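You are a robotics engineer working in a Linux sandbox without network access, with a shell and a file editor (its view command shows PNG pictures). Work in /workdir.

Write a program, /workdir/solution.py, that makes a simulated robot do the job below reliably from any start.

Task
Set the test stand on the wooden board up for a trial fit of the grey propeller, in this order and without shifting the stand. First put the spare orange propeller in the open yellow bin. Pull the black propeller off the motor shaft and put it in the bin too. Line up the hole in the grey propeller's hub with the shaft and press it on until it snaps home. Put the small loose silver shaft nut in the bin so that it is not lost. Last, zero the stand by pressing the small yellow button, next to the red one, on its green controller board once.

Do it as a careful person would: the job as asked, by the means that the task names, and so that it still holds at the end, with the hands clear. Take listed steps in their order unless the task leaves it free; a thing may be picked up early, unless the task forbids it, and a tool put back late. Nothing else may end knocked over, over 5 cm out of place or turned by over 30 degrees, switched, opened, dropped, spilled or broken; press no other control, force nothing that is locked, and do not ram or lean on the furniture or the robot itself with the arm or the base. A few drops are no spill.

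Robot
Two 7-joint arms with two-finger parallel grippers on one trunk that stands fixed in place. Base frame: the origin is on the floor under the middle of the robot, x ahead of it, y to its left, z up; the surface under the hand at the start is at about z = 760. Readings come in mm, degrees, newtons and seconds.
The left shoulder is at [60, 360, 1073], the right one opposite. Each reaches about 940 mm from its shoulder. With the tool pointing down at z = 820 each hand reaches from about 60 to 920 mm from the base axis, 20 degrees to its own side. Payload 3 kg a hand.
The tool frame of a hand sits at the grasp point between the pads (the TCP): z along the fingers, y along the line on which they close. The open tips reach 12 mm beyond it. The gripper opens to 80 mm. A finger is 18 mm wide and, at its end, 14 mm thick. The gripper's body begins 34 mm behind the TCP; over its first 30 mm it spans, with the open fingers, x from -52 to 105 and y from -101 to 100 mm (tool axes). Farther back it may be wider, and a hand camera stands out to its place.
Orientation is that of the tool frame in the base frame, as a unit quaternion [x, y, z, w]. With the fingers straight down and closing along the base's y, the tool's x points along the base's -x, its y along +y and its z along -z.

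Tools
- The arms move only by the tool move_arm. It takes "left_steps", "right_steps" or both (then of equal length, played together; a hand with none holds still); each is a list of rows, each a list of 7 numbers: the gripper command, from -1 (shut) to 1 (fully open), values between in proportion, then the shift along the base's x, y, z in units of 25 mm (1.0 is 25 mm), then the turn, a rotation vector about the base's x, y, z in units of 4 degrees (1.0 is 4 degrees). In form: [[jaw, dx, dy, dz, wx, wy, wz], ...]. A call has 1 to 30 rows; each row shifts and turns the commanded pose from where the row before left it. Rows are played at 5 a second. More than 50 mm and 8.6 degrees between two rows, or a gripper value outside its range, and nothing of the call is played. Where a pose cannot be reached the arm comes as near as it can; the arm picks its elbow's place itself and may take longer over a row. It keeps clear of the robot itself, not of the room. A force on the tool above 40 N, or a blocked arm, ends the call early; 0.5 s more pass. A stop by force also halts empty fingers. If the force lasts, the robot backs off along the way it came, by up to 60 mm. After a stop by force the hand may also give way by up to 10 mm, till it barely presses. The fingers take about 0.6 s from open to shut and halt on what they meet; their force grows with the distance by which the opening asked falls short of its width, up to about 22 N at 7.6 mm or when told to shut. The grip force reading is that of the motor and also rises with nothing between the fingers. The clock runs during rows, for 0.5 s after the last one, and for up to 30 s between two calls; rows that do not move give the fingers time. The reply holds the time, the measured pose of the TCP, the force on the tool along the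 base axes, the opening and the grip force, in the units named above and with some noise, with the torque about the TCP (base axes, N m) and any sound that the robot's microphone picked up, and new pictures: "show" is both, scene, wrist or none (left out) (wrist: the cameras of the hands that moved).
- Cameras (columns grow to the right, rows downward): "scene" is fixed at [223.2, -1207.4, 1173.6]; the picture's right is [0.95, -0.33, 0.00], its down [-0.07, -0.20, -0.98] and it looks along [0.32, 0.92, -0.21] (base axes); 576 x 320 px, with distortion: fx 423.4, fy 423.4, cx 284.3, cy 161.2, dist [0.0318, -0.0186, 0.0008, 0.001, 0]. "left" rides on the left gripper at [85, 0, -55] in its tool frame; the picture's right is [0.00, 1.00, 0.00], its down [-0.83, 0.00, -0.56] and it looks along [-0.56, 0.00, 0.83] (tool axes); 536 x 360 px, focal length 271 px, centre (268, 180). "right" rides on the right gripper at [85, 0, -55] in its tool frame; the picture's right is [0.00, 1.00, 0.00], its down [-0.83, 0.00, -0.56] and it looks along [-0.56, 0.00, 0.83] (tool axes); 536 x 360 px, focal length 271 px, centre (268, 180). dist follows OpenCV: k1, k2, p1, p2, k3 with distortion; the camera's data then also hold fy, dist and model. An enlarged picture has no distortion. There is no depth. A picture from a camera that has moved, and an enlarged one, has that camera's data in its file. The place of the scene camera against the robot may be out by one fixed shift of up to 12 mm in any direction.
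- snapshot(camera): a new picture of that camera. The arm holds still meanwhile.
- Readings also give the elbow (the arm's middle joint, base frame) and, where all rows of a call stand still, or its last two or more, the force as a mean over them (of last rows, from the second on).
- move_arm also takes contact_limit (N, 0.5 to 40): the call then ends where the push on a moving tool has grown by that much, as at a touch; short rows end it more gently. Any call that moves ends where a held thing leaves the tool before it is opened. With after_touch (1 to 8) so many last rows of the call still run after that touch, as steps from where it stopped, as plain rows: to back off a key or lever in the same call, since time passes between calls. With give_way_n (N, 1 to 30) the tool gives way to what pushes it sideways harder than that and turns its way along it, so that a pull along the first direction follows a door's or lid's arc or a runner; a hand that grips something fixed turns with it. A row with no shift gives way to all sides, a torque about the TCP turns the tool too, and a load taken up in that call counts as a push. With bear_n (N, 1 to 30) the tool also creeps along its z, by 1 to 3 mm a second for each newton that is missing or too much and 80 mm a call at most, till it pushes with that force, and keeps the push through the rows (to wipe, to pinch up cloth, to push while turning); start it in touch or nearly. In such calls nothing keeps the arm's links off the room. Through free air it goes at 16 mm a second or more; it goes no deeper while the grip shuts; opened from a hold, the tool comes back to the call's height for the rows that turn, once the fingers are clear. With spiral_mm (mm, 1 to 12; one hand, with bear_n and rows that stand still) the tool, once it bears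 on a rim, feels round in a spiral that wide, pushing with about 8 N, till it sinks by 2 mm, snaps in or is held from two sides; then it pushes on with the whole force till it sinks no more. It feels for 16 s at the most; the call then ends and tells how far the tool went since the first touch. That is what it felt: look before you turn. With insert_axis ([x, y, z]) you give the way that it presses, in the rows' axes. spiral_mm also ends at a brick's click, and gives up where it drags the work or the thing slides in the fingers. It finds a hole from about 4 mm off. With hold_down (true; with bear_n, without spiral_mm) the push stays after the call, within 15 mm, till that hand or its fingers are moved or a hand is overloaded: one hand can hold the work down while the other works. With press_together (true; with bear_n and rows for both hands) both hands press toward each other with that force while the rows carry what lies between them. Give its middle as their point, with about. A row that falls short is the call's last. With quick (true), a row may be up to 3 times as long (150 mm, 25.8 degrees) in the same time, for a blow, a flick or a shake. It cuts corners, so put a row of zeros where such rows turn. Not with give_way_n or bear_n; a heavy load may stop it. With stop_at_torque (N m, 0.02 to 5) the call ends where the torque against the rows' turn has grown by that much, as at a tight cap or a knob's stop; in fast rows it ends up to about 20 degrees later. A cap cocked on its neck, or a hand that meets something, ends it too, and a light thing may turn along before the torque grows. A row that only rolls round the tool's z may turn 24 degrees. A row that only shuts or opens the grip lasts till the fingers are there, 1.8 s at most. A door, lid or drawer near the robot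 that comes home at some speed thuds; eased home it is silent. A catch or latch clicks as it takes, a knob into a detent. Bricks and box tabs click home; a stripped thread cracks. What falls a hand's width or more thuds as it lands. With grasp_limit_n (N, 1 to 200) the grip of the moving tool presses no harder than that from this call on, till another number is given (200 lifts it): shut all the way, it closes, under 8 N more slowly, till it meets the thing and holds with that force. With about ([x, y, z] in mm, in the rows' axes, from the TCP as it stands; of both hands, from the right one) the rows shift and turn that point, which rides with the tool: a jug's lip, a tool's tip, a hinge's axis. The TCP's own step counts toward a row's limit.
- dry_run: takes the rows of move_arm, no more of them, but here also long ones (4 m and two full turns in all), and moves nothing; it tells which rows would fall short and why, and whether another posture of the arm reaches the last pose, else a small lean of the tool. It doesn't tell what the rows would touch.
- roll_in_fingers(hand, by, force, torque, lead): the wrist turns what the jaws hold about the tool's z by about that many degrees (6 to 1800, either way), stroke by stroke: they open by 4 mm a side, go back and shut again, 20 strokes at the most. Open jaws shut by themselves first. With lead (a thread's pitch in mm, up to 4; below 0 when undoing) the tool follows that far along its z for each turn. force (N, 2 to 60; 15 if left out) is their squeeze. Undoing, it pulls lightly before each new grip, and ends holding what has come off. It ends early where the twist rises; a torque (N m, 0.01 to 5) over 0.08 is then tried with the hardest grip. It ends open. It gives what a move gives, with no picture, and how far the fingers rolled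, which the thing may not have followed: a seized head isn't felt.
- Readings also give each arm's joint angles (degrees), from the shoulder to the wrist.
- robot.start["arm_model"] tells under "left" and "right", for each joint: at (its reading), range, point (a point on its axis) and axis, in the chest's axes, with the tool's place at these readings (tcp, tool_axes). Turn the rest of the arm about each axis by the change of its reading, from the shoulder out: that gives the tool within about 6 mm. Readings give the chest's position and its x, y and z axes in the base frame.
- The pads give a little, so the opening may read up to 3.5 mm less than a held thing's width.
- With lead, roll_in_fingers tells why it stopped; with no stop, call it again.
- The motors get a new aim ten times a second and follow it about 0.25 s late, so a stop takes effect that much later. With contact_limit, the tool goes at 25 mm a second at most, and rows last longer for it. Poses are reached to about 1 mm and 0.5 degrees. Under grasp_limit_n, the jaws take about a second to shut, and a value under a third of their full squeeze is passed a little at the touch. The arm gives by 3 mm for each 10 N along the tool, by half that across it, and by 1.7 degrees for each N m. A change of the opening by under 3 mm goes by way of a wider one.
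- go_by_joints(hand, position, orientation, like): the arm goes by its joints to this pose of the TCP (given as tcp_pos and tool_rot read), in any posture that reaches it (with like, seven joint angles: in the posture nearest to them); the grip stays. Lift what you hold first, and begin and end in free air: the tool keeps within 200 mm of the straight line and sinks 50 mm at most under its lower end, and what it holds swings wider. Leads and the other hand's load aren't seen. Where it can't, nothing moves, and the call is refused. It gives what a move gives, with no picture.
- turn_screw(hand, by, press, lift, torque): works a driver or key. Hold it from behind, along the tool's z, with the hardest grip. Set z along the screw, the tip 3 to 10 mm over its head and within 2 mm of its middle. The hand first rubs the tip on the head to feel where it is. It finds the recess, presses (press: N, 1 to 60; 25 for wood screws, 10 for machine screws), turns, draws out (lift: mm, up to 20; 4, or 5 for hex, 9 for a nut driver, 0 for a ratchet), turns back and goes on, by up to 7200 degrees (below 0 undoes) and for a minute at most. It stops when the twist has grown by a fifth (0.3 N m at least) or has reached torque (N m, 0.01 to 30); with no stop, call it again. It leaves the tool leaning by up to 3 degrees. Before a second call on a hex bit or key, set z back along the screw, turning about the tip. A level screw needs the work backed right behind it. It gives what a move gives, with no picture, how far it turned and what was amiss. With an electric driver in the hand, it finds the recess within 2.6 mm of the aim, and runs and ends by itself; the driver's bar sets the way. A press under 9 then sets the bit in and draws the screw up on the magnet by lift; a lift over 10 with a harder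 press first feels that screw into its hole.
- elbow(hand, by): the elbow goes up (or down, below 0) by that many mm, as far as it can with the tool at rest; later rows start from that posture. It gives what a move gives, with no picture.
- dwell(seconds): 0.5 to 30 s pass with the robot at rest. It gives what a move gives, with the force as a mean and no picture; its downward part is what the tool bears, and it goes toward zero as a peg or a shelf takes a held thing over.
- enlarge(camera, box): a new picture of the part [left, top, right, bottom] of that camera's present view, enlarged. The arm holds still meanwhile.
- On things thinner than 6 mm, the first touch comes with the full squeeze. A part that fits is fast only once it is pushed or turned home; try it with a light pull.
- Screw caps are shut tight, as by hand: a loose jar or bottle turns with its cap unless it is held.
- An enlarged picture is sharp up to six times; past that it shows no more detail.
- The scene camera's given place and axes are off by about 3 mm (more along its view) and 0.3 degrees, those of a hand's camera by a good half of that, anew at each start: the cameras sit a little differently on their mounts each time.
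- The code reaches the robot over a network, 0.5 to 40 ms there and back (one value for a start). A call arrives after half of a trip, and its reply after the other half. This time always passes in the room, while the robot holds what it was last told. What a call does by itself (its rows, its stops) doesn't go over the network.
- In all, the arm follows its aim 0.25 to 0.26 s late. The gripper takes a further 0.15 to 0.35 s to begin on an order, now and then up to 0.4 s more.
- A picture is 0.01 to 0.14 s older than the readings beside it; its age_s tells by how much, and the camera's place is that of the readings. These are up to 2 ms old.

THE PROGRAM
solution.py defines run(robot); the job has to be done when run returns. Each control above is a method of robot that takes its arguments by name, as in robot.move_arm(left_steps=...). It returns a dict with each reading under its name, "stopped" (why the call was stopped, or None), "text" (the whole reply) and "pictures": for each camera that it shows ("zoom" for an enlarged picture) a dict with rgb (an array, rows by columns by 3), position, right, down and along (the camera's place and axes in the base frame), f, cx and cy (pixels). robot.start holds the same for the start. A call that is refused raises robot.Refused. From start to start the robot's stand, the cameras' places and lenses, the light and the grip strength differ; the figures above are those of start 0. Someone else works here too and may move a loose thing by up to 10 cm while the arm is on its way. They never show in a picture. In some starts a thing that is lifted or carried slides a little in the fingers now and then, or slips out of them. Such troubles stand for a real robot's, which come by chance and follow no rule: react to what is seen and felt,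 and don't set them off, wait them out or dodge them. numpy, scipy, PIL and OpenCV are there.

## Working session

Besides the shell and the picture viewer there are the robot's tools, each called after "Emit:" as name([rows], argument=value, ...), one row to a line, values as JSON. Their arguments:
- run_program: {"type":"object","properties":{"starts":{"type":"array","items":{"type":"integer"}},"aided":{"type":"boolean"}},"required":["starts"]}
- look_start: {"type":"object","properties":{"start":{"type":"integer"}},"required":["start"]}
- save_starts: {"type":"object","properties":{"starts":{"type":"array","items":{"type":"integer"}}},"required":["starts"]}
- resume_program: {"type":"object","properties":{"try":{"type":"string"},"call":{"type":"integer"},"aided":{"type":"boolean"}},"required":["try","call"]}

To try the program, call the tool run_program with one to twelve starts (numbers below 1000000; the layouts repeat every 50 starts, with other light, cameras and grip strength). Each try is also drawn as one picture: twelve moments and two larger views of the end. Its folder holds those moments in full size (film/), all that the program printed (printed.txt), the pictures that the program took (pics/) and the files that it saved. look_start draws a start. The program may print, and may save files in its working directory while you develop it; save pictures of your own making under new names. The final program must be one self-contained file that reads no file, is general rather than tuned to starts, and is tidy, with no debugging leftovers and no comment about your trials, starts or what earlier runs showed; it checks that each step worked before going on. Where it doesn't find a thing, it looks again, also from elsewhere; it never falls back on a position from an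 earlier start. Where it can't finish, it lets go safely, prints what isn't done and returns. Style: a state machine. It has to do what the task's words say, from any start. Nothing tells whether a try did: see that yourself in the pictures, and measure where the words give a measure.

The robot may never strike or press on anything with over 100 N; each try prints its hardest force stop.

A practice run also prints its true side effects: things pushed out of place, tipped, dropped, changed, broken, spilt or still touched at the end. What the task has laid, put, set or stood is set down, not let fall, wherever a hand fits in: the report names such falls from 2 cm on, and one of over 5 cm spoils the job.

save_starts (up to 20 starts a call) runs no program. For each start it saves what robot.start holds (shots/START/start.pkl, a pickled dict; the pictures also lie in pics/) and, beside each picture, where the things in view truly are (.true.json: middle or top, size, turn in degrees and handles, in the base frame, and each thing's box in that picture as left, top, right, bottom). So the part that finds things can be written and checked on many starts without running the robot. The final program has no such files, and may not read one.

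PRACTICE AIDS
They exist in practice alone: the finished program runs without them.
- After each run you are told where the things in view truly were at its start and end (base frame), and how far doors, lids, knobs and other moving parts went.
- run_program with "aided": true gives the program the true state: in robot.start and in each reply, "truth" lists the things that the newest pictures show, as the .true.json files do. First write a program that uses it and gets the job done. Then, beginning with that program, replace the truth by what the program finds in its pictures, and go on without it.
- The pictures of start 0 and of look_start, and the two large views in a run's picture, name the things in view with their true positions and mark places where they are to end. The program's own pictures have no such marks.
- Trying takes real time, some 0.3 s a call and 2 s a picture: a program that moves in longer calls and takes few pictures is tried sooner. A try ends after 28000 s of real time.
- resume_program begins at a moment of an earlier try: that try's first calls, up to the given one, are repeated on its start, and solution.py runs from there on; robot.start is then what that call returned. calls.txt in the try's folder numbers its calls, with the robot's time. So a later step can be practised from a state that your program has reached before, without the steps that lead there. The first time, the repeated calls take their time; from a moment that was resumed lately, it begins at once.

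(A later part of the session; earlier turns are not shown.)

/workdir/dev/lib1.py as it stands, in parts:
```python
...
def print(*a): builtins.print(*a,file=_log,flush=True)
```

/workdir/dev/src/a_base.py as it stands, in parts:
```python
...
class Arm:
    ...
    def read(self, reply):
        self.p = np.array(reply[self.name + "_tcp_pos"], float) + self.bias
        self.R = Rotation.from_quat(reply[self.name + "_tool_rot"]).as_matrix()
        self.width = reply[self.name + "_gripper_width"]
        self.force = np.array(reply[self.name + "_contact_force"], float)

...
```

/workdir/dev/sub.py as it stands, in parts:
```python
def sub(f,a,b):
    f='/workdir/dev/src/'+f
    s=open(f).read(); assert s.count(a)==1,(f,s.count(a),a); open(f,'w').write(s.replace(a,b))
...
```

```bash
cd /workdir; cat dev/src/c_stand.py; sed -n 1,290p dev/src/d_job.py
```

```text
# ---------------------------------------------------------------- the test stand

AXIS_HEIGHT = 114.0
SHAFT_TIP, FLANGE = 12.0, -3.2  # along the shaft, from the hub's place
BUTTON_SPACING = 13.0
WHITE, SILVER, COPPER, DARK = (1.87, 0.04, 0.06), (1.81, 0.05, 0.07), (1.68, 0.42, 0.5), (1.42, 0.05, 0.03)
# From the rear: start and end along the axis (0 is the hub's middle), radius at both, shade.
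MOTOR = [(-42, -38.5, 12, 12, (1.7, 0.08, 0.1)), (-38.5, -33.5, 10, 13, COPPER), (-33.5, -21, 14, 14, SILVER),
         (-21, -19.5, 14, 14, COPPER), (-19.5, -15, 14, 6, COPPER), (-15, -11.3, 3.5, 3.5, COPPER),
         (-11.3, -5, 5.8, 5.8, SILVER), (-5, -3.2, 6.7, 6.7, SILVER), (-3.2, 5.8, 6.7, 6.7, DARK),
         (5.8, SHAFT_TIP, 2.4, 2.4, SILVER)]
MOUNT = [(-67, -42, 17.7, (1.75, 0.06, 0.08), -15), (-67, -42, 17.7, WHITE, 15.5), (-61.5, -48.5, 6.5, (1.7, 0.04, 0.06), 15.5)]


def draw_motor(plan, view, hub, axis, reach):
    """The motor and its mount as they would show on a plan that is centred on hub, and where they are."""
    size = int(reach / plan.step)
    image, mask = np.zeros((2 * size + 1, 2 * size + 1, 3), np.float32), np.zeros((2 * size + 1,) * 2, np.uint8)
    left = np.cross(UP, axis)
    ring = np.array([left * cos(angle) + UP * sin(angle) for angle in range(0, 360, 15)])
    parts = [(np.vstack([start * axis + near * ring, end * axis + far * ring]), shade) for start, end, near, far, shade in MOTOR]
    block = [(np.array([s * axis + t * left + z * UP for s in (start, end) for t in (-half, half) for z in (low, 15.5)]), shade)
             for start, end, half, shade, low in MOUNT]
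    from_front = (view.origin - hub) @ axis > -30
    for points, shade in block + parts if from_front else parts[::-1] + block:
        rays = hub + points - view.origin
        flat = view.origin + rays * ((hub - view.origin)[2] / rays[:, 2:]) - plan.middle
        corners = cv2.convexHull(np.round((flat @ np.array([plan.ex, plan.ey]).T / plan.step + size) * 16).astype(np.int32))
        cv2.fillConvexPoly(image, corners, shade, cv2.LINE_8, 4)
        cv2.fillConvexPoly(mask, corners, 1, cv2.LINE_8, 4)
    return image, mask


def correlate(image, template, mask):
    """Normalised correlation of a masked template; flat regions score low."""
    weight = (mask / mask.sum()).astype(np.float32)
    centred = (template - (template * weight[..., None]).sum(axis=(0, 1))) * mask[..., None]
    product = cv2.matchTemplate(image, centred * weight[..., None], cv2.TM_CCORR)
    spread = cv2.matchTemplate(magnitude(image) ** 2, weight, cv2.TM_CCORR)
    for channel in cv2.split(image):
        spread -= cv2.matchTemplate(channel, weight, cv2.TM_CCORR) ** 2
    own = (magnitude(centred) ** 2 * weight).sum()
    return 2 * product / (np.maximum(spread, 0) + own)


def slopes(image, blur):
    """How strongly an image changes along its columns and along its rows, from 0 to 1."""
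    smooth = cv2.GaussianBlur(image, (0, 0), blur)
    return np.dstack([np.tanh(magnitude(cv2.Sobel(smooth, -1, *way)) * blur * 2.5) for way in ((1, 0), (0, 1))])


def fit_motor(view, middle, reach, angles, step):
    """The best match of the motor model near middle; gives the hub's place and the shaft's direction."""
    middle = at_height(middle, TABLE + AXIS_HEIGHT)
    mean = float(np.mean(angles))
    plan = Plan(view, middle, reach + 70, step, heading(mean), heading(mean + 90))
    image = shades(plan.rgb) * plan.seen[..., None] + np.float32(SILVER) * ~plan.seen[..., None]
    fits = []
    for angle in angles:
        axis = heading(angle)
        model, mask = draw_motor(plan, view, middle + 27 * axis, axis, 70)
        scores = correlate(image, model, mask)
        if step < 0.5:
            edges = slopes(model, 1) ** 2
            scores = (scores + cv2.matchTemplate(slopes(image, 1.5), edges / edges.sum(), cv2.TM_CCORR)) / 2
        score, column, row = summit(scores)
        bell = plan.point(plan.half + column - scores.shape[1] // 2, plan.half + row - scores.shape[0] // 2)
        fits.append(Sighting(bell + 27 * axis, axis, score))
    return max(fits, key=lambda fit: fit.score)


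def light_green(shade):
    return (shade[..., 0] > 1.62) & (shade[..., 1] < -0.04) & (shade[..., 2] > 0.1) & (shade[..., 2] < 0.55)


def spot_boards(view):
    """Middles of light green circuit boards."""
    plan = Plan(view, view.onto(view.centre, UP * (TABLE + 20)), 420, 2)
    green = cv2.GaussianBlur((light_green(shades(plan.rgb)) & plan.seen).astype(np.float32), (0, 0), 10)
    return [Sighting(plan.point(column, row), X, score) for score, column, row in peaks(green, 0.08, 41)[:3]]


def spot_motor(view, board):
    """Tries the motor model on the copper-coloured patches round a circuit board."""
    plan = Plan(view, at_height(board, TABLE + AXIS_HEIGHT), 200, 2)
    shade = shades(plan.rgb)
    copper = np.exp(-(magnitude(shade - np.float32(COPPER)) / 0.22) ** 2) * plan.seen
    light = np.exp(-(magnitude(shade - np.float32(WHITE)) / 0.2) ** 2) * plan.seen
    patches = (cv2.GaussianBlur(copper, (0, 0), 3) - cv2.GaussianBlur(copper, (0, 0), 12)) * cv2.GaussianBlur(light, (0, 0), 12)
    patches *= np.hypot(plan.x, plan.y) < 170
    fits = [fit_motor(view, plan.point(column, row), 20, range(0, 360, 10), 2) for _, column, row in peaks(patches, 0.003, 15)[:5]]
    return max((fit for fit in fits if fit.score > 0.55), key=lambda fit: fit.score, default=None)


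def facing(view, middle, axis, reach, step):
    """The plan of a plane across the shaft."""
    return Plan(view, middle, reach, step, np.cross(UP, axis), UP)


def find_disc(plan, image, radius, surround):
    """A round patch that is higher in image than the ring about it; gives the difference and its middle."""
    size = int(surround / plan.step)
    apart = np.hypot(*np.mgrid[-size:size + 1, -size:size + 1]) * plan.step
    disc, ring = apart < radius, (apart > radius) & (apart < surround)
    contrast, place = match(plan, image, disc / disc.sum() - ring / ring.sum())
    return 2 * contrast, place


def find_shaft_tip(view, hub, axis):
    """The hub's middle, from the bright end of the shaft in the black hub."""
    plan = facing(view, hub + SHAFT_TIP * axis, axis, 13, 0.15)
    contrast, tip = find_disc(plan, np.log(plan.rgb.mean(axis=2) + 8), 2.4, 4.5)
    return tip - SHAFT_TIP * axis if contrast > 0.3 else None


def tint(plan):
    return np.clip(shades(plan.rgb)[..., 1:].sum(axis=2), 0.2, 0.8)


def find_flange(view, hub, axis):
    """The hub's middle, from the colourless flange in front of the copper bell."""
    plan = facing(view, hub + FLANGE * axis, axis, 16, 0.15)
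    contrast, flange = find_disc(plan, -tint(plan), HUB_RADIUS, 9)
    return flange - FLANGE * axis if contrast > 0.25 else None


def along_blades(plan, image, angle, near, far):
    """The mean of image on a line through the plan's middle."""
    ahead, aside = plan.x * cos(angle) + plan.y * sin(angle), plan.y * cos(angle) - plan.x * sin(angle)
    return image[(np.abs(aside) < 2) & (np.abs(ahead) > near) & (np.abs(ahead) < far) & plan.seen].mean()


def find_blades(view, hub, axis):
    """The direction of the black propeller's upper blade: the middle of the darkest line through the hub."""
    plan = facing(view, hub + 2 * axis, axis, 90, 0.7)
    light = np.log(plan.rgb.mean(axis=2) + 8)
    angles = np.arange(0, 180, 2)
    levels = np.array([along_blades(plan, light, angle, 9, 90) for angle in angles])
    depth = np.median(levels) - levels.min()
    if depth < 0.35:
        return None
    weights = np.maximum(levels.min() + depth / 2 - levels, 0)
    angle = np.degrees(np.angle(weights @ np.exp(2j * np.radians(angles)))) / 2 % 180
    return plan.ex * cos(angle) + plan.ey * sin(angle)


def blades_on_shaft(view, hub, axis, blade):
    """Whether colourless blade roots cover the copper bell on both sides of the hub."""
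    plan = facing(view, hub, axis, 14, 0.3)
    angle = math.degrees(math.atan2(blade @ plan.ey, blade @ plan.ex))
    levels = [along_blades(plan, tint(plan), angle + change, 8, 10.5) for change in range(-45, 135, 15)]
    return min(levels[:7]) < 0.33 and max(levels) > 0.55


def find_buttons(view, middle, reach):
    """The yellow and the red cap, a button's spacing apart on green, on the level of middle."""
    plan = Plan(view, middle, reach, 0.25)
    shade = shades(plan.rgb)
    green = cv2.blur(((shade[..., 1] < -0.02) & (shade[..., 2] > 0.05)).astype(np.float32), (81, 81))

    def caps(colour):
        spots = cv2.GaussianBlur(colour, (0, 0), 4) - cv2.GaussianBlur(colour, (0, 0), 12)
        return [(score, plan.point(column, row)) for score, column, row in peaks(spots * plan.seen * (green > 0.25), 0.06, 17)[:12]]

    yellows = caps(np.clip(shade[..., 2] - 1.5 * np.maximum(shade[..., 1] - 0.15, 0), 0.2, 0.9))
    reds = caps(np.clip(shade[..., 1] - np.maximum(shade[..., 2] - 0.1, 0), 0.1, 0.7))
    pairs = [(first * second, yellow, red) for first, yellow in yellows for second, red in reds
             if abs(length(yellow - red) - BUTTON_SPACING) < 2]
    return max(pairs, key=lambda pair: pair[0])[1:] if pairs else None


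# ---------------------------------------------------------------- the job

@dataclass(eq=False)
class Grip:
    """Where a held propeller's hub is in the tool frame, and how far the tool leans against the hub's axis."""
    hub: np.ndarray
    lean: float


NUT = "shaft nut"
GRIP_LEAN = 35
TABLE_GRIP = Grip(np.array([-4.8, 0.0, 10.3]), GRIP_LEAN)
SHAFT_GRIP = Grip(np.array([-3.4, 0.0, 5.2]), GRIP_LEAN)  # off the table the fingers can go deeper
SPARE_GRIPS = [Grip(np.array([0.0, 0.0, 8.2]) + ahead * X, 0) for ahead in (0, 55, -55)] + [
    Grip(TABLE_GRIP.hub + ahead * np.array([cos(GRIP_LEAN), 0, sin(GRIP_LEAN)]), GRIP_LEAN) for ahead in (0, 55)]
HUB_AXES = np.array([[cos(GRIP_LEAN), 0, sin(GRIP_LEAN)], [0, 1, 0], [sin(GRIP_LEAN), 0, -cos(GRIP_LEAN)]])
PINCH_INSET = 16
PINCH_HEIGHT = BIN_HEIGHT - 30  # as low as the hand goes over the bin's rim
SEATED = FLANGE + HUB_LENGTH / 2
STEPS = {"orange": "the orange propeller is not in the bin", "black": "the black propeller is not in the bin",
         "grey": "the grey propeller is not on the shaft", "nut": "the shaft nut is not in the bin",
         "zero": "the stand is not zeroed"}


def box_gap(points, middle, along, low, high):
    """The least distance from points to a box that is turned along a direction; below 0 inside."""
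    local = (points - middle) @ np.column_stack([along, np.cross(UP, along), UP])
    return float(np.maximum(np.subtract(low, local), local - np.array(high)).max(axis=-1).min())


class Job:
    """The state machine. Each state is a method that returns the name of the next state."""

    def __init__(self, robot):
        self.arms = Arm(robot, "left"), Arm(robot, "right")
        self.undone = list(STEPS)
        self.kind = ORANGE
        self.seen = {}
        self.bin = self.motor = self.board = self.blade = self.button = self.press_heading = None
        self.on_shaft = BLACK
        self.grip = TABLE_GRIP

    def run(self):
        state, troubles = "survey", 0
        while state != "finish":
            step = self.undone[0]
            note(">>>>", state, step)  #DBG
            try:
                state = getattr(self, state)()
            except (Trouble, self.arm.robot.Refused) as trouble:
                print(f"{state}: {trouble}")
                if isinstance(trouble, Slip):
                    self.seen[trouble.thing] = Sighting(trouble.place, X, 0)
                troubles += 1
                state = "recover" if troubles <= 6 else "finish"
            if step not in self.undone:
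                troubles = 0
        self.finish()

    def next_step(self):
        """The state in which the first step that is still open begins."""
        if not self.undone:
            return "finish"
        if self.bin is None or self.motor is None:
            return "survey"
        step = self.undone[0]
        self.kind = {"orange": ORANGE, "black": BLACK}.get(step, GREY)
        if step == "black" and self.on_shaft is BLACK:
            return "measure_shaft"
        last = self.seen.get(NUT if step == "nut" else self.kind.name)
        if step in ("orange", "black", "nut") and last and length((last.place - self.bin.place)[:2]) < 200:
            return "check_nut" if step == "nut" else "check_bin"
        return {"nut": "fetch_nut", "zero": "find_button"}.get(step, "fetch_propeller")

    def step_done(self):
        self.undone.pop(0)
        return self.next_step()

    # ------------------------------------------------------------ choosing arms and poses

    def other(self, arm):
        return self.arms[arm is self.arms[0]]

    def nearest_first(self, point):
        return sorted(self.arms, key=lambda arm: length(point - arm.shoulder))

    def use(self, arm):
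        self.other(arm).park()
        self.arm = arm
        return arm

    def clearance(self, p, R):
        """How far the hand in this pose stays from the bin and the stand."""
        points = p + HAND @ R.T
        gaps = [100.0]
        if self.bin:
            size = np.array([BIN_LENGTH / 2, BIN_WIDTH / 2, BIN_HEIGHT])
            gaps.append(box_gap(points, self.bin.place, self.bin.along, -size, size))
        if self.motor:
            boxes = [((-75, -22, -120), (15, 22, 20)), ((-220, -170, -120), (-15, 170, -75))]
            boxes += [((-5, -108, -108), (10, 108, 108))] if self.on_shaft else []
            gaps += [box_gap(points, self.motor.place, self.motor.along, *box) for box in boxes]
        return min(gaps)

    def in_bin(self, point):
        size = np.array([BIN_LENGTH / 2, BIN_WIDTH / 2, BIN_HEIGHT])
        return box_gap(point, self.bin.place, self.bin.along, -size, size) < 0

    def free_spots(self, along, span, nearest):
        """Places on the table beside the bin for a propeller that lies along a direction, the most open first."""
        things = [thing.place + thing.along * s * (GREY.span if name == GREY.name else NUT_LENGTH)
                  for name, thing in self.seen.items() if name in (GREY.name, NUT) and name not in (a.load for a in self.arms)
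                  for s in np.linspace(-0.5, 0.5, 9)]
        inward = np.cross(UP, self.bin.along) * -np.sign(self.bin.place[1])
        spots = [self.bin.place + inward * aside - self.bin.along * 15 for aside in range(nearest, 441, 20)]
        return sorted(spots, key=lambda spot: -min([75] + [
            length(at_height(spot + along * s * span - thing, 0)) for thing in things for s in np.linspace(-0.5, 0.5, 9)]))

    # ------------------------------------------------------------ looking

    def overhead(self, target, height, zoom=1, arms=None):
        """A picture from straight above the target, or from as near to that as an arm gets."""
        for slant in (0, 15, 30):
            for arm in arms or self.nearest_first(target):
                outward = arm.outward(target)
                for side in (-X, turn(UP, 90 * arm.side) @ outward, turn(UP, 25 * arm.side) @ outward):
                    R = turn(np.cross(outward, UP), slant) @ lean(side, UP, CAMERA_TILT)
                    p = arm.station(target, height, R)
                    way = arm.way(p, R, CLEAR_HEIGHT)
                    if arm.comfortable(p, R) and self.clearance(p, R) > 15 and self.use(arm).reaches(way):
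                        arm.follow(way)
                        return arm.look(target, zoom)
        return None

    def table_views(self, hint):
        """Pictures of the table with the point that they look at: from above the hint, then from all over."""
        targets = [at_height(hint, TABLE)] if hint is not None else []
        targets += [np.array([x, y, TABLE]) for x in (580, 400, 760) for y in (-180, 180, -450, 450)]
        for target in targets:
            view = self.overhead(target, 420)
            if view:
                yield view, target

    def locate_bin(self, rough):
        for _ in range(3):
            view = self.overhead(rough.place, 400, arms=[self.nearest_first(rough.place)[0]])
            found = view and find_bin(view, rough.place, 260)
            if not found:
                break
            if found.score > 0.9 and length(found.place - rough.place) < 30:
                self.bin = found
                return view
            rough = found
        self.bin = None
        raise Trouble("the bin was not found")

    def locate_motor(self):
        """Looks ahead for the stand's green board and the motor beside it, then measures the motor from above."""
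        for x, y in ((560, -170), (560, 170), (640, -350), (640, 350), (440, -60), (440, 60)):
            arm = self.use(self.arms[y < 0])
            arm.travel(np.array([x, y, TABLE + 346]), DOWNWARD)
            view = arm.look()
            for board in spot_boards(view):
                rough = min(length(board.place - a.shoulder) for a in self.arms) < 950 and spot_motor(view, board.place)
                found = rough and self.measure_motor(rough)
                if found:
                    self.motor, self.board = found, board.place
                    return
        raise Trouble("the test stand was not found")

    def measure_motor(self, rough):
        bell = rough.place - 27 * rough.along
        view = self.overhead(bell, 220, 2)
        if view is None:
            return None
        rough = fit_motor(view, bell, 20, bearing(rough.along) + np.arange(-12, 12.1, 2), 1)
        bell = rough.place - 27 * rough.along
        found = fit_motor(self.arm.look(bell, 3), bell, 5, bearing(rough.along) + np.arange(-3, 3.1, 0.5), 0.3)
        note("motor", found)  #DBG
        return found if found.score > 0.62 else None

    def locate_propeller(self, kind):
        """Where the propeller lies now, confirmed from close by."""
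        def close_look(rough):
            view = self.overhead(at_height(rough.place, TABLE + 6), 250, arms=self.picking_arms(rough.place))
            found = view and find_propeller(view, kind, rough.place, 110)
            note("close look", found)  #DBG
            return found if found and found.score > 0.62 else None

        last = self.seen.get(kind.name)
        found = last and close_look(last)
        if not found:
            for view, target in self.table_views(last and last.place):
                rough = find_propeller(view, kind, target, 260)
                found = rough and close_look(rough)
                if found:
                    break
            else:
                raise Trouble(f"the {kind.name} was not found")
        self.seen[kind.name] = found
        return found

    def locate_nut(self):
        def close_look(rough):
            view = self.overhead(at_height(rough.place, TABLE + NUT_RADIUS), 180, 2)
            found = [nut for nut in find_nuts(view, rough.place, 60) if nut.score > 0.75] if view else []
            note("close look", found)  #DBG
            return found[0] if found else None

        last = self.seen.get(NUT)
        found = last and close_look(last)
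        if not found:
            for view, target in self.table_views(last and last.place):
                found = next(filter(None, map(close_look, self.likely_nuts(view, target)[:3])), None)
                if found:
                    break
            else:
                raise Trouble("the shaft nut was not found")
        self.seen[NUT] = found
        return found

    def likely_nuts(self, view, target, reach=300):
        return [nut for nut in find_nuts(view, target, reach) if nut.place[0] > 280 and self.clearance(nut.place, DOWNWARD) > -30]

    # ------------------------------------------------------------ states

    def survey(self):
        for arm in sorted(self.arms, key=lambda arm: arm.p[1] * arm.side, reverse=True):
            arm.park()
        rough_bin = None
        for count, (view, target) in enumerate(self.table_views(None)):
            for kind in (ORANGE, GREY):
                found = kind.name not in self.seen and find_propeller(view, kind, target, 260)
                if found and found.score > 0.56:
                    self.seen[kind.name] = found
            nuts = self.likely_nuts(view, target)
            if nuts and (NUT not in self.seen or nuts[0].score > self.seen[NUT].score):
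                self.seen[NUT] = nuts[0]
            found = find_bin(view, target, 350)
            if found and (rough_bin is None or found.score > rough_bin.score):
                rough_bin = found
            if count and rough_bin:
                break
        else:
            raise Trouble("the bin was not found")
        note(self.seen)  #DBG
        self.locate_bin(rough_bin)
        if self.motor is None:
            self.locate_motor()
        return self.next_step()

    def fetch_propeller(self):
        kind = self.kind
        for _ in range(4):
            found = self.locate_propeller(kind)
            if self.in_bin(found.place):
                if kind is GREY:
                    raise Trouble("the grey propeller lies in the bin")
                return self.step_done()
            arm, grip, R = self.choose_grip(found)
            arm.jaw = 32 / 40 - 1
            arm.travel(at_height(found.place - R @ grip.hub, TABLE + 60), R, TABLE + 190)
            near = fit_propeller(arm.look(), kind, found)
            note("near", near, grip)  #DBG
            if near and length(near.place - found.place) < 8 and abs(near.along @ found.along) > cos(5):
                break
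        else:
            raise Trouble(f"the {kind.name} does not lie still")
        R = lean(near.along * np.sign(near.along @ R[:, 0]), UP, grip.lean)
        hub = at_height(near.place, TABLE + HUB_LENGTH / 2)
        self.reach_down(hub - R @ grip.hub, R)
        if not arm.grip(kind.name, 7, 21):
            raise Trouble(f"the fingers missed the {kind.name}")
        self.grip = Grip(arm.R.T @ (hub - arm.p) * [1, 0, 1], grip.lean)
        inhand(self, kind.name, "picked")  #DBG
        arm.go(arm.aim[0] + 50 * UP, step=20)
        if grip is not TABLE_GRIP or arm not in self.picking_arms(hub) or not 11.5 < arm.width < 15.5:
            return "recover"
        return "fit_propeller" if kind is GREY else "hand_over"

    def picking_arms(self, place):
        return [self.shaft_arm()] if self.kind is GREY else self.nearest_first(place)

    def choose_grip(self, found):
        """An arm, a grip and an orientation for a lying propeller; failing the usual grip, one that can move it aside."""
        choices = [(arm, TABLE_GRIP) for arm in self.picking_arms(found.place)]
        choices += [(arm, grip) for grip in SPARE_GRIPS for arm in self.nearest_first(found.place)]
```

```bash
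cd /workdir; sed -n 290,600p dev/src/d_job.py; cat dev/t_drop.py; cat dev/lg.sh
```

```text
        choices += [(arm, grip) for grip in SPARE_GRIPS for arm in self.nearest_first(found.place)]
        for arm, grip in choices:
            for side in sorted((found.along, -found.along), key=lambda side: side @ (X - 0.7 * arm.side * Y)):
                R = lean(side, UP, grip.lean)
                p = found.place - R @ grip.hub
                if self.clearance(p, R) > 3 and arm.comfortable(p, R) and self.use(arm).reaches(arm.way(p, R, TABLE + 190)):
                    return arm, grip, R
        raise Trouble(f"no hand gets at the {self.kind.name}")

    def reach_down(self, p, R):
        """Lowers the open fingers till they feel the table, and lifts them just clear of it."""
        arm = self.arm
        arm.settle(p + 9 * UP, R, step=15)
        if arm.go(p - 8 * UP, step=2, contact_limit=3) or arm.p[2] > p[2] + 4:
            raise Trouble("the fingers did not meet the table where it should be")
        arm.settle(at_height(p, arm.p[2] + 1))

    def hand_over(self):
        """Passes the propeller to the other hand, which takes a blade's tip so that it can hang down into the bin."""
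        giver, taker, span = self.arm, self.other(self.arm), self.kind.span
        swing = turn(UP, 48 * giver.side)
        along, normal, across = swing @ -X, swing @ unit([0, giver.side, 1]), swing @ unit([0, giver.side, -1])
        giving = lean(along, normal, GRIP_LEAN)
        droop = math.degrees(math.asin((PINCH_HEIGHT - 9) / (span - PINCH_INSET))) + 2
        taking = lean(along, -across, -droop)
        for spot in self.free_spots(along, span, 300):
            hub = spot + 100 * UP
            hold = hub - giving @ self.grip.hub
            pinch = hub + along * (span / 2 - PINCH_INSET) - 5 * taking[:, 2]
            approach = taker.way(pinch - 70 * across, taking, CLEAR_HEIGHT) + [(pinch - 30 * across, taking)]
            if giver.comfortable(hold, giving) and giver.reaches(giver.way(hold, giving, TABLE + 150)):
                break
        giver.travel(hold, giving, TABLE + 150)
        giver.settle(hold)
        taker.jaw = 36 / 40 - 1
        taker.follow(approach)
        giver.play([giver.row()])
        inhand(self, self.kind.name, "giving")  #DBG
        taker.settle(pinch, step=10)
        if not taker.grip(self.kind.name, 0.6, 16):
            raise Trouble("the second hand missed the blade")
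        giver.jaws(32)
        self.grip = Grip(taking.T @ (hub - pinch), -droop)
        giver.go(giver.aim[0] + 50 * normal, step=15)
        self.use(taker)
        inhand(self, self.kind.name, "taken")  #DBG
        return "lay_in_bin"

    def lay_in_bin(self):
        arm, span = self.arm, self.kind.span
        along = turn(UP, 200 if arm.side > 0 else 24) @ self.bin.along
        stretch = math.sqrt((span - PINCH_INSET) ** 2 - (PINCH_HEIGHT - 9) ** 2)
        p = self.bin.place - along * (stretch / 2 - 6) + PINCH_HEIGHT * UP
        arm.travel(p + 25 * UP, lean(-along, UP, 0))
        self.seen[self.kind.name] = Sighting(self.bin.place, along, 0)
        inhand(self, self.kind.name, "over bin")  #DBG
        arm.go(p, step=3, contact_limit=12)
        inhand(self, self.kind.name, "down")  #DBG
        if arm.p[2] > p[2] + 6:
            raise Trouble(f"the {self.kind.name} does not go down into the bin")
        arm.jaws(14)
        return "check_bin"

    def check_bin(self):
        view = self.locate_bin(self.bin)
        return self.step_done() if propeller_in_bin(view, self.kind, self.bin) else "fetch_propeller"

    def shaft_arm(self):
        """The arm on the side that the shaft points to."""
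        return self.arms[int(self.motor.along[1] < 0)]

    def shaft_pose(self, ahead, aside=(0, 0)):
        """The hand's pose with the hub that it holds ahead of its seat, and aside along and across the blades."""
        axis = self.motor.along
        R = lean(-self.blade, axis, self.grip.lean)
        return self.motor.place + (SEATED + ahead) * axis + aside[0] * self.blade + aside[1] * R[:, 1] - R @ self.grip.hub, R

    def measure_shaft(self):
        """Looks down the shaft for its end and for the way the black propeller's blades stand."""
        arm, axis = self.use(self.shaft_arm()), self.motor.along
        level = np.cross(UP, axis)
        self.blade, self.grip = unit(UP + level * np.sign(level @ X)), SHAFT_GRIP
        arm.jaw = 32 / 40 - 1
        arm.travel(*self.shaft_pose(85, (34, 0)))
        hub = find_shaft_tip(arm.look(self.motor.place, 3), self.motor.place, axis)
        blade = None if hub is None else find_blades(arm.look(), hub, axis)
        if blade is None:
            self.motor = None
            raise Trouble("the black propeller was not seen on the shaft")
        note("shaft", hub - self.motor.place, blade)  #DBG
        self.motor.place, self.blade = hub, blade * np.sign(blade @ self.blade)
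        return "pull_propeller"

    def pull_propeller(self):
        arm, axis = self.arm, self.motor.along
        arm.go(*self.shaft_pose(35))
        hub = find_shaft_tip(arm.look(self.motor.place, 3), self.motor.place, axis)
        if hub is not None:
            note("shaft", hub - self.motor.place)  #DBG
            self.motor.place = (self.motor.place + hub) / 2
        arm.go(*self.shaft_pose(14), step=10)
        if not arm.settle(*self.shaft_pose(0), step=4, contact_limit=4):
            raise Trouble("the fingers met something on their way to the hub")
        if not arm.grip(BLACK.name, 11, 15.5):
            raise Trouble("the fingers missed the black propeller's hub")
        self.on_shaft = None
        arm.go(arm.p + 30 * axis, step=3)
        inhand(self, BLACK.name, "pulled")  #DBG
        arm.go(arm.aim[0] + 40 * axis + 30 * UP)
        return "hand_over"

    def fit_propeller(self):
        arm, axis = self.arm, self.motor.along
        arm.travel(*self.shaft_pose(70, (38, 25)), TABLE + 170)
        hub = find_flange(arm.look(self.motor.place, 3), self.motor.place, axis)
        note("flange", hub if hub is None else hub - self.motor.place)  #DBG
        if hub is None:
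            raise Trouble("the bare shaft was not seen")
        self.motor.place = hub
        for spiral in (2.5, 4):
            arm.go(*self.shaft_pose(30), step=10)
            self.measure_held_hub()
            arm.settle(*self.shaft_pose(17.5), step=6, within=0.7)
            arm.play([arm.row()] * 5, bear_n=4, spiral_mm=spiral, insert_axis=[float(v) for v in -axis])
            note("inserted", (arm.p - self.shaft_pose(0)[0]) @ axis)  #DBG
            if "snap" in arm.heard:
                break
        else:
            raise Trouble("the grey propeller did not snap home")
        self.on_shaft = GREY
        arm.jaws(32)
        arm.go(arm.p + 35 * axis, step=8)
        return "check_fit"

    def measure_held_hub(self):
        """Corrects the hub's place and tilt in the hand by a close look at it."""
        arm = self.arm
        view = arm.look(arm.p + arm.R @ self.grip.hub, 4)
        shift, tilt, clarity = fit_hub(view, arm.p + arm.R @ self.grip.hub, HUB_AXES @ arm.R.T)
        self.grip = Grip(self.grip.hub + shift @ HUB_AXES, GRIP_LEAN + tilt)
        note("held hub", shift, tilt, clarity)  #DBG
        inhand(self, GREY.name, "before fit")  #DBG
        if clarity < 0.3 or abs(tilt) > 9 or self.grip.hub[0] < -8.5 or self.grip.hub[2] > 13.5:
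            raise Trouble("the grey propeller has slid too far in the fingers")

    def check_fit(self):
        arm = self.arm
        arm.go(*self.shaft_pose(70, (34, 0)))
        if blades_on_shaft(arm.look(self.motor.place, 3), self.motor.place, self.motor.along, self.blade):
            return self.step_done()
        self.on_shaft = None
        raise Trouble("the grey propeller did not stay on the shaft")

    def fetch_nut(self):
        for _ in range(4):
            found = self.locate_nut()
            if self.in_bin(found.place):
                return self.step_done()
            arm = self.use(self.nearest_first(self.bin.place)[0])
            side = found.along * np.sign(found.along @ (0.5 * arm.side * Y - X))
            R = lean(side, UP, 0)
            arm.jaw = 30 / 40 - 1
            arm.travel(at_height(found.place, TABLE + 45), R)
            near = find_nuts(arm.look(found.place, 2), found.place, 20)
            note("near", near)  #DBG
            if near and length(near[0].place - found.place) < 6:
                break
        else:
            raise Trouble("the shaft nut does not lie still")
        self.reach_down(at_height(near[0].place, TABLE + 12), R)
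        if not arm.grip(NUT, 5, 15):
            raise Trouble("the fingers missed the shaft nut")
        return "put_nut"

    def put_nut(self):
        """Leans the hand so that its body fits between the bin's walls, and sets the nut down beside the propellers."""
        arm = self.arm
        side = np.cross(UP, self.bin.along) * arm.side
        p = self.bin.place + 50 * side + 27 * UP
        arm.travel(p + 130 * UP, lean(side, UP, GRIP_LEAN), TABLE + 200)
        arm.go(p, step=5, contact_limit=4)
        inhand(self, "spinner nut", "down")  #DBG
        if arm.p[2] > p[2] + 20:
            raise Trouble("the hand does not go down into the bin")
        arm.jaws(20)
        arm.go(arm.p + 150 * UP, step=15)
        return "check_nut"

    def check_nut(self):
        """The nut was felt till its release in the bin; if a propeller hides it there, it must not be on the table."""
        spot = self.arm.p
        view = self.overhead(at_height(spot, TABLE), 300, 2)
        if not (view and nut_in_bin(view, spot)):
            note("nut not seen in bin")  #DBG
            view = self.overhead(at_height(self.seen[NUT].place, TABLE), 300)
            if view and any(nut.score > 0.8 for nut in self.likely_nuts(view, self.seen[NUT].place, 100)):
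                return "fetch_nut"
        return self.step_done()

    def press_pose(self, target, toward):
        """The pose that puts a spot near one corner of the shut fingertips on target, with that corner lowest."""
        for slant in range(23, 29):
            R = frame(heading(toward) * sin(slant) - UP * cos(slant), heading(toward + 68 * self.arm.side))
            p = target - R @ [-4, -11 * np.sign(R[:, 1] @ heading(toward)), 12]
            if self.arm.stretch(p - 4 * UP, R) < FULL_STRETCH - 5:
                break
        return p, R

    def find_button(self):
        """Finds the yellow cap beside the red one and fixes its place from three sides."""
        arm = self.use(self.nearest_first(self.board)[0])
        arm.jaw = -1
        middle, outward = at_height(self.board, TABLE + 25), arm.outward(self.board)
        p, R = self.press_pose(middle, bearing(outward) - 8 * arm.side)
        arm.travel(p + 170 * UP - 30 * outward + 30 * at_height(R[:, 0], 0), R, TABLE + 260)
        view = arm.look(middle, 2)
        caps = find_buttons(view, middle, 60)
        if caps is None:
            self.motor = None
            raise Trouble("the yellow button was not found")
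        yellow, red = caps
        rays = [view.ray_to(yellow)]
        self.press_heading = bearing(red - yellow) + 41 * arm.side
        p, R = self.press_pose(yellow, self.press_heading)
        for shift in (105 * UP - 90 * outward + 30 * at_height(R[:, 0], 0), 28 * UP):
            arm.follow([(at_height(p + shift, p[2] + 105), R), (p + shift, R)])
            view = arm.look(yellow, 4)
            caps = find_buttons(view, yellow, 25)
            if caps is None:
                raise Trouble("the yellow button went out of sight")
            rays.append(view.ray_to(caps[0]))
        middle, miss = meet(rays)
        self.button = view.onto(view.pixel(caps[0]), middle) + 0.8 * UP
        note("button", self.button, middle, miss)  #DBG
        if miss > 1.5 or length(self.button - yellow) > 10:
            raise Trouble("the looks at the yellow button disagree")
        return "press_button"

    def press_button(self):
        """Dips the fingertip a little deeper each time, so that the button clicks once and is let go at once."""
        arm, dip = self.arm, 6
        p, R = self.press_pose(self.button, self.press_heading)
        arm.settle(p + (dip + 3) * UP, R, step=8, within=0.7)
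        for _ in range(24):
            stopped = not arm.play([arm.row(-(dip + 0.6) * UP), arm.row(dip * UP)])
            if "click" in arm.heard:
                note("click at", arm.p - p - dip * UP)  #DBG
                self.leave_button()
                return self.step_done()
            if stopped or arm.p[2] < p[2] + dip - 7:
                break
        self.leave_button()
        raise Trouble("the yellow button did not click")

    def leave_button(self):
        arm = self.arm
        arm.follow([(arm.p + 30 * UP, arm.R), (arm.p + 200 * UP - 60 * arm.outward(arm.p), arm.R)])

    def recover(self):
        """Draws both hands back and lays down whatever they still hold."""
        for arm in sorted(self.arms, key=lambda arm: arm.load is not None):
            self.withdraw(arm)
        for arm in self.arms:
            if arm.load:
                self.lay_down(self.use(arm))
        return self.next_step()

    def withdraw(self, arm):
        if arm.parked:
            return
        if not arm.load:
            arm.jaws(max(arm.width, 24))
        at_shaft = self.motor and length(arm.p - self.motor.place) < 60
        arm.go(arm.p + (45 * self.motor.along if at_shaft else -25 * arm.R[:, 2]), step=6)
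        if not arm.load:
            arm.park()

    def lay_down(self, arm):
        name = arm.load
        grip = Grip(8 * UP, 0) if name == NUT else self.grip
        for spot in self.free_spots(X, GREY.span, 230):
            for side in (-X, X):
                R = lean(side, UP, grip.lean)
                p = spot - R @ grip.hub
                if arm.comfortable(p, R) and self.clearance(p, R) > 10:
                    arm.travel(p + 30 * UP, R, TABLE + 190)
                    arm.go(p - 5 * UP, step=3, contact_limit=3)
                    self.seen[name] = Sighting(spot, X, 0)
                    arm.jaws(32)
                    arm.go(arm.p + 60 * UP, step=15)
                    return
        raise Trouble(f"there is no place for the {name}")

    def finish(self):
        for _ in range(3):
            try:
                self.recover()
                for arm in self.arms:
                    arm.park()
                break
            except (Trouble, self.arm.robot.Refused) as trouble:
                print(f"finish: {trouble}")
        print("Not done: " + "; ".join(STEPS[step] for step in self.undone) if self.undone else "All steps are done.")


def run(robot):
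    Job(robot).run()


import random
def run(robot):
    job=Job(robot)
    seed=int(abs(robot.start['left_tcp_pos'][0]*10+robot.start['pictures']['left']['rgb'].sum()))+SEED
    rnd=random.Random(seed)
    TN={NUT:'spinner nut'}
    plan={ORANGE.name:[rnd.uniform(60,900) for _ in range(N_OR)],BLACK.name:[rnd.uniform(40,330) for _ in range(N_BL)],GREY.name:[rnd.uniform(130,480) for _ in range(N_GR)],NUT:[rnd.uniform(40,700) for _ in range(N_NUT)]}
    st={'d':0,'n':0}
    play=Arm.play; grip=Arm.grip
    def g(self,name,*a,**o):
        if not job.other(self).load: st['d']=0
        return grip(self,name,*a,**o)
    def spy(self,rows,**o):
        name=self.load
        if name and plan[name] and not o and not job.other(self).load:
            for i,r in enumerate(rows):
                st['d']+=25*length(r[1:4])
                if st['d']>plan[name][0]:
                    d=plan[name].pop(0); st['d']=0
                    self.load=None; w=(self.width+5)/40-1
                    play(self,rows[:i]+[[w]+r[1:] for r in rows[i:i+3]]+[[w]+[0]*6]*3)
                    note('INDUCED',name,'%.0f'%d,self.p); st['pending']=name
                    raise Slip(name,self.p)
        return play(self,rows,**o)
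    Arm.play=spy; Arm.grip=g
    rec=Job.recover
    def recover(self):
        nxt=rec(self)
        name=st.pop('pending',None)
        if name:
            p=at_height(self.seen[name].place,TABLE); st['n']+=1
            v=self.overhead(p,420); keep('d%d_wide'%st['n'],v)
            t=truth(robot.snapshot(camera=self.arm.name),TN.get(name,name))
            note('LANDED',st['n'],name,t and (t['centre'],t['yaw'],t['tilt'],t['foot_top_z']))
            pickle.dump((name,p,t),open('d%d_true.pkl'%st['n'],'wb'))
            if t:
                v=self.overhead(np.array(t['centre']),250)
                if v: keep('d%d_close'%st['n'],v)
        return nxt
    Job.recover=recover
    views=Job.table_views
    def few(self,hint):
        for k,x in enumerate(views(self,hint)):
            if hint is not None and k>1: return
            yield x
    Job.table_views=few
    state,troubles='survey',0
    while state!='finish' and job.undone[0]!='zero':
        step=job.undone[0]; note('>>>>',state,step)
        try: state=getattr(job,state)()
        except (Trouble,robot.Refused) as tr:
            note('TROUBLE',state,tr)
            if isinstance(tr,Slip): job.seen[tr.thing]=Sighting(tr.place,X,0)
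            else: troubles+=1; print(state,tr)
            state='recover'
            if troubles>1:
                print('GAVE UP',step); job.undone.pop(0)
        if step not in job.undone: troubles=0
    for a in job.arms: a.park()
SEED=0;N_OR=1;N_BL=2;N_GR=2;N_NUT=2
# lg.sh run [from] : notes only
grep -v '^[0-9]' /workdir/runs/$1/log.txt | sed 's/Sighting//g; s/array//g; s/place=//g; s/along=//g; s/np.float32//g; s/score=//g; s/\(0\.[0-9][0-9]\)[0-9]*/\1/g; s/, face=.up.//g; s/  */ /g' | cut -c1-${2:-170}
```

View /workdir/start0/pics/000_scene.png

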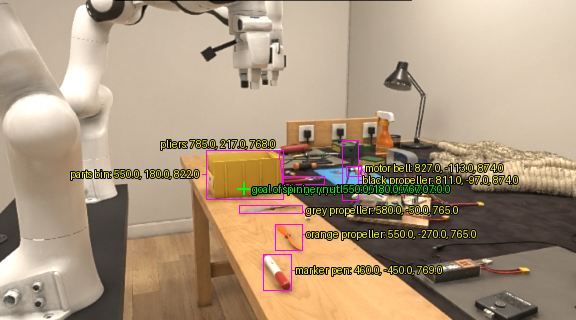

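```bash
cd /workdir; cp -r dev/src dev/src_ctx5; cat > /tmp/ed1.py <<'EOF'
exec(open('/workdir/dev/sub.py').read())
import inspect
print(open('/workdir/dev/sub.py').read())
EOF
python /tmp/ed1.py; grep -h LANDED runs/03[1-3]*/log.txt | cut -c1-150
```

```text
def sub(f,a,b):
    f='/workdir/dev/src/'+f
    s=open(f).read(); assert s.count(a)==1,(f,s.count(a),a); open(f,'w').write(s.replace(a,b))
def between(f,a,z,b):
    "replace from a up to (not including) z"
    f='/workdir/dev/src/'+f
    s=open(f).read(); assert s.count(a)==1,(f,s.count(a),a); i=s.index(a); j=s.index(z,i+len(a)); open(f,'w').write(s[:i]+b+s[j:])

LANDED 1 orange propeller ([460.0, 135.0, 769.0], -49.0, 2, [763.0, 775.0])
LANDED 2 black propeller ([710.0, -106.0, 765.0], 166.0, 180, [760.0, 769.0])
LANDED 3 grey propeller ([782.0, -18.0, 765.0], 25.0, 179, [759.0, 770.0])
LANDED 4 shaft nut ([524.0, 31.0, 765.0], -49.0, 90, [759.0, 771.0])
LANDED 1 orange propeller ([516.0, -92.0, 765.0], 103.0, 175, [757.0, 772.0])
LANDED 2 black propeller ([650.0, -161.0, 765.0], -110.0, 3, [754.0, 776.0])
LANDED 1 orange propeller ([465.0, -55.0, 766.0], 123.0, 10, [754.0, 778.0])
LANDED 2 black propeller ([547.0, -79.0, 765.0], 152.0, 180, [760.0, 769.0])
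LANDED 3 black propeller ([469.0, -143.0, 765.0], 5.0, 3, [754.0, 776.0])
LANDED 4 grey propeller ([557.0, -71.0, 765.0], 47.0, 0, [760.0, 769.0])
LANDED 5 grey propeller ([557.0, -73.0, 765.0], 46.0, 0, [760.0, 769.0])
LANDED 1 orange propeller ([386.0, -156.0, 765.0], 97.0, 2, [759.0, 771.0])
LANDED 2 black propeller ([766.0, -25.0, 765.0], 154.0, 180, [760.0, 769.0])
LANDED 3 grey propeller ([780.0, -42.0, 770.0], 37.0, 153, [758.0, 781.0])
LANDED 4 shaft nut ([496.0, 241.0, 771.0], 130.0, 0, [764.0, 777.0])
LANDED 1 orange propeller ([563.0, -241.0, 765.0], 176.0, 175, [757.0, 772.0])
LANDED 2 black propeller ([688.0, -119.0, 765.0], 167.0, 180, [760.0, 769.0])
LANDED 3 grey propeller ([666.0, -36.0, 765.0], -9.0, 0, [760.0, 769.0])
LANDED 1 orange propeller ([487.0, 45.0, 768.0], 32.0, 24, [757.0, 780.0])
LANDED 2 black propeller ([663.0, -28.0, 768.0], -125.0, 67, [665.0, 871.0])
LANDED 3 grey propeller ([567.0, 17.0, 768.0], 0.0, 176, [756.0, 779.0])
LANDED 4 grey propeller ([635.0, -66.0, 769.0], 87.0, 38, [756.0, 783.0])
LANDED 5 shaft nut ([542.0, -118.0, 765.0], -98.0, 90, [760.0, 770.0])
LANDED 6 shaft nut ([513.0, 149.0, 765.0], -84.0, 90, [758.0, 772.0])
```

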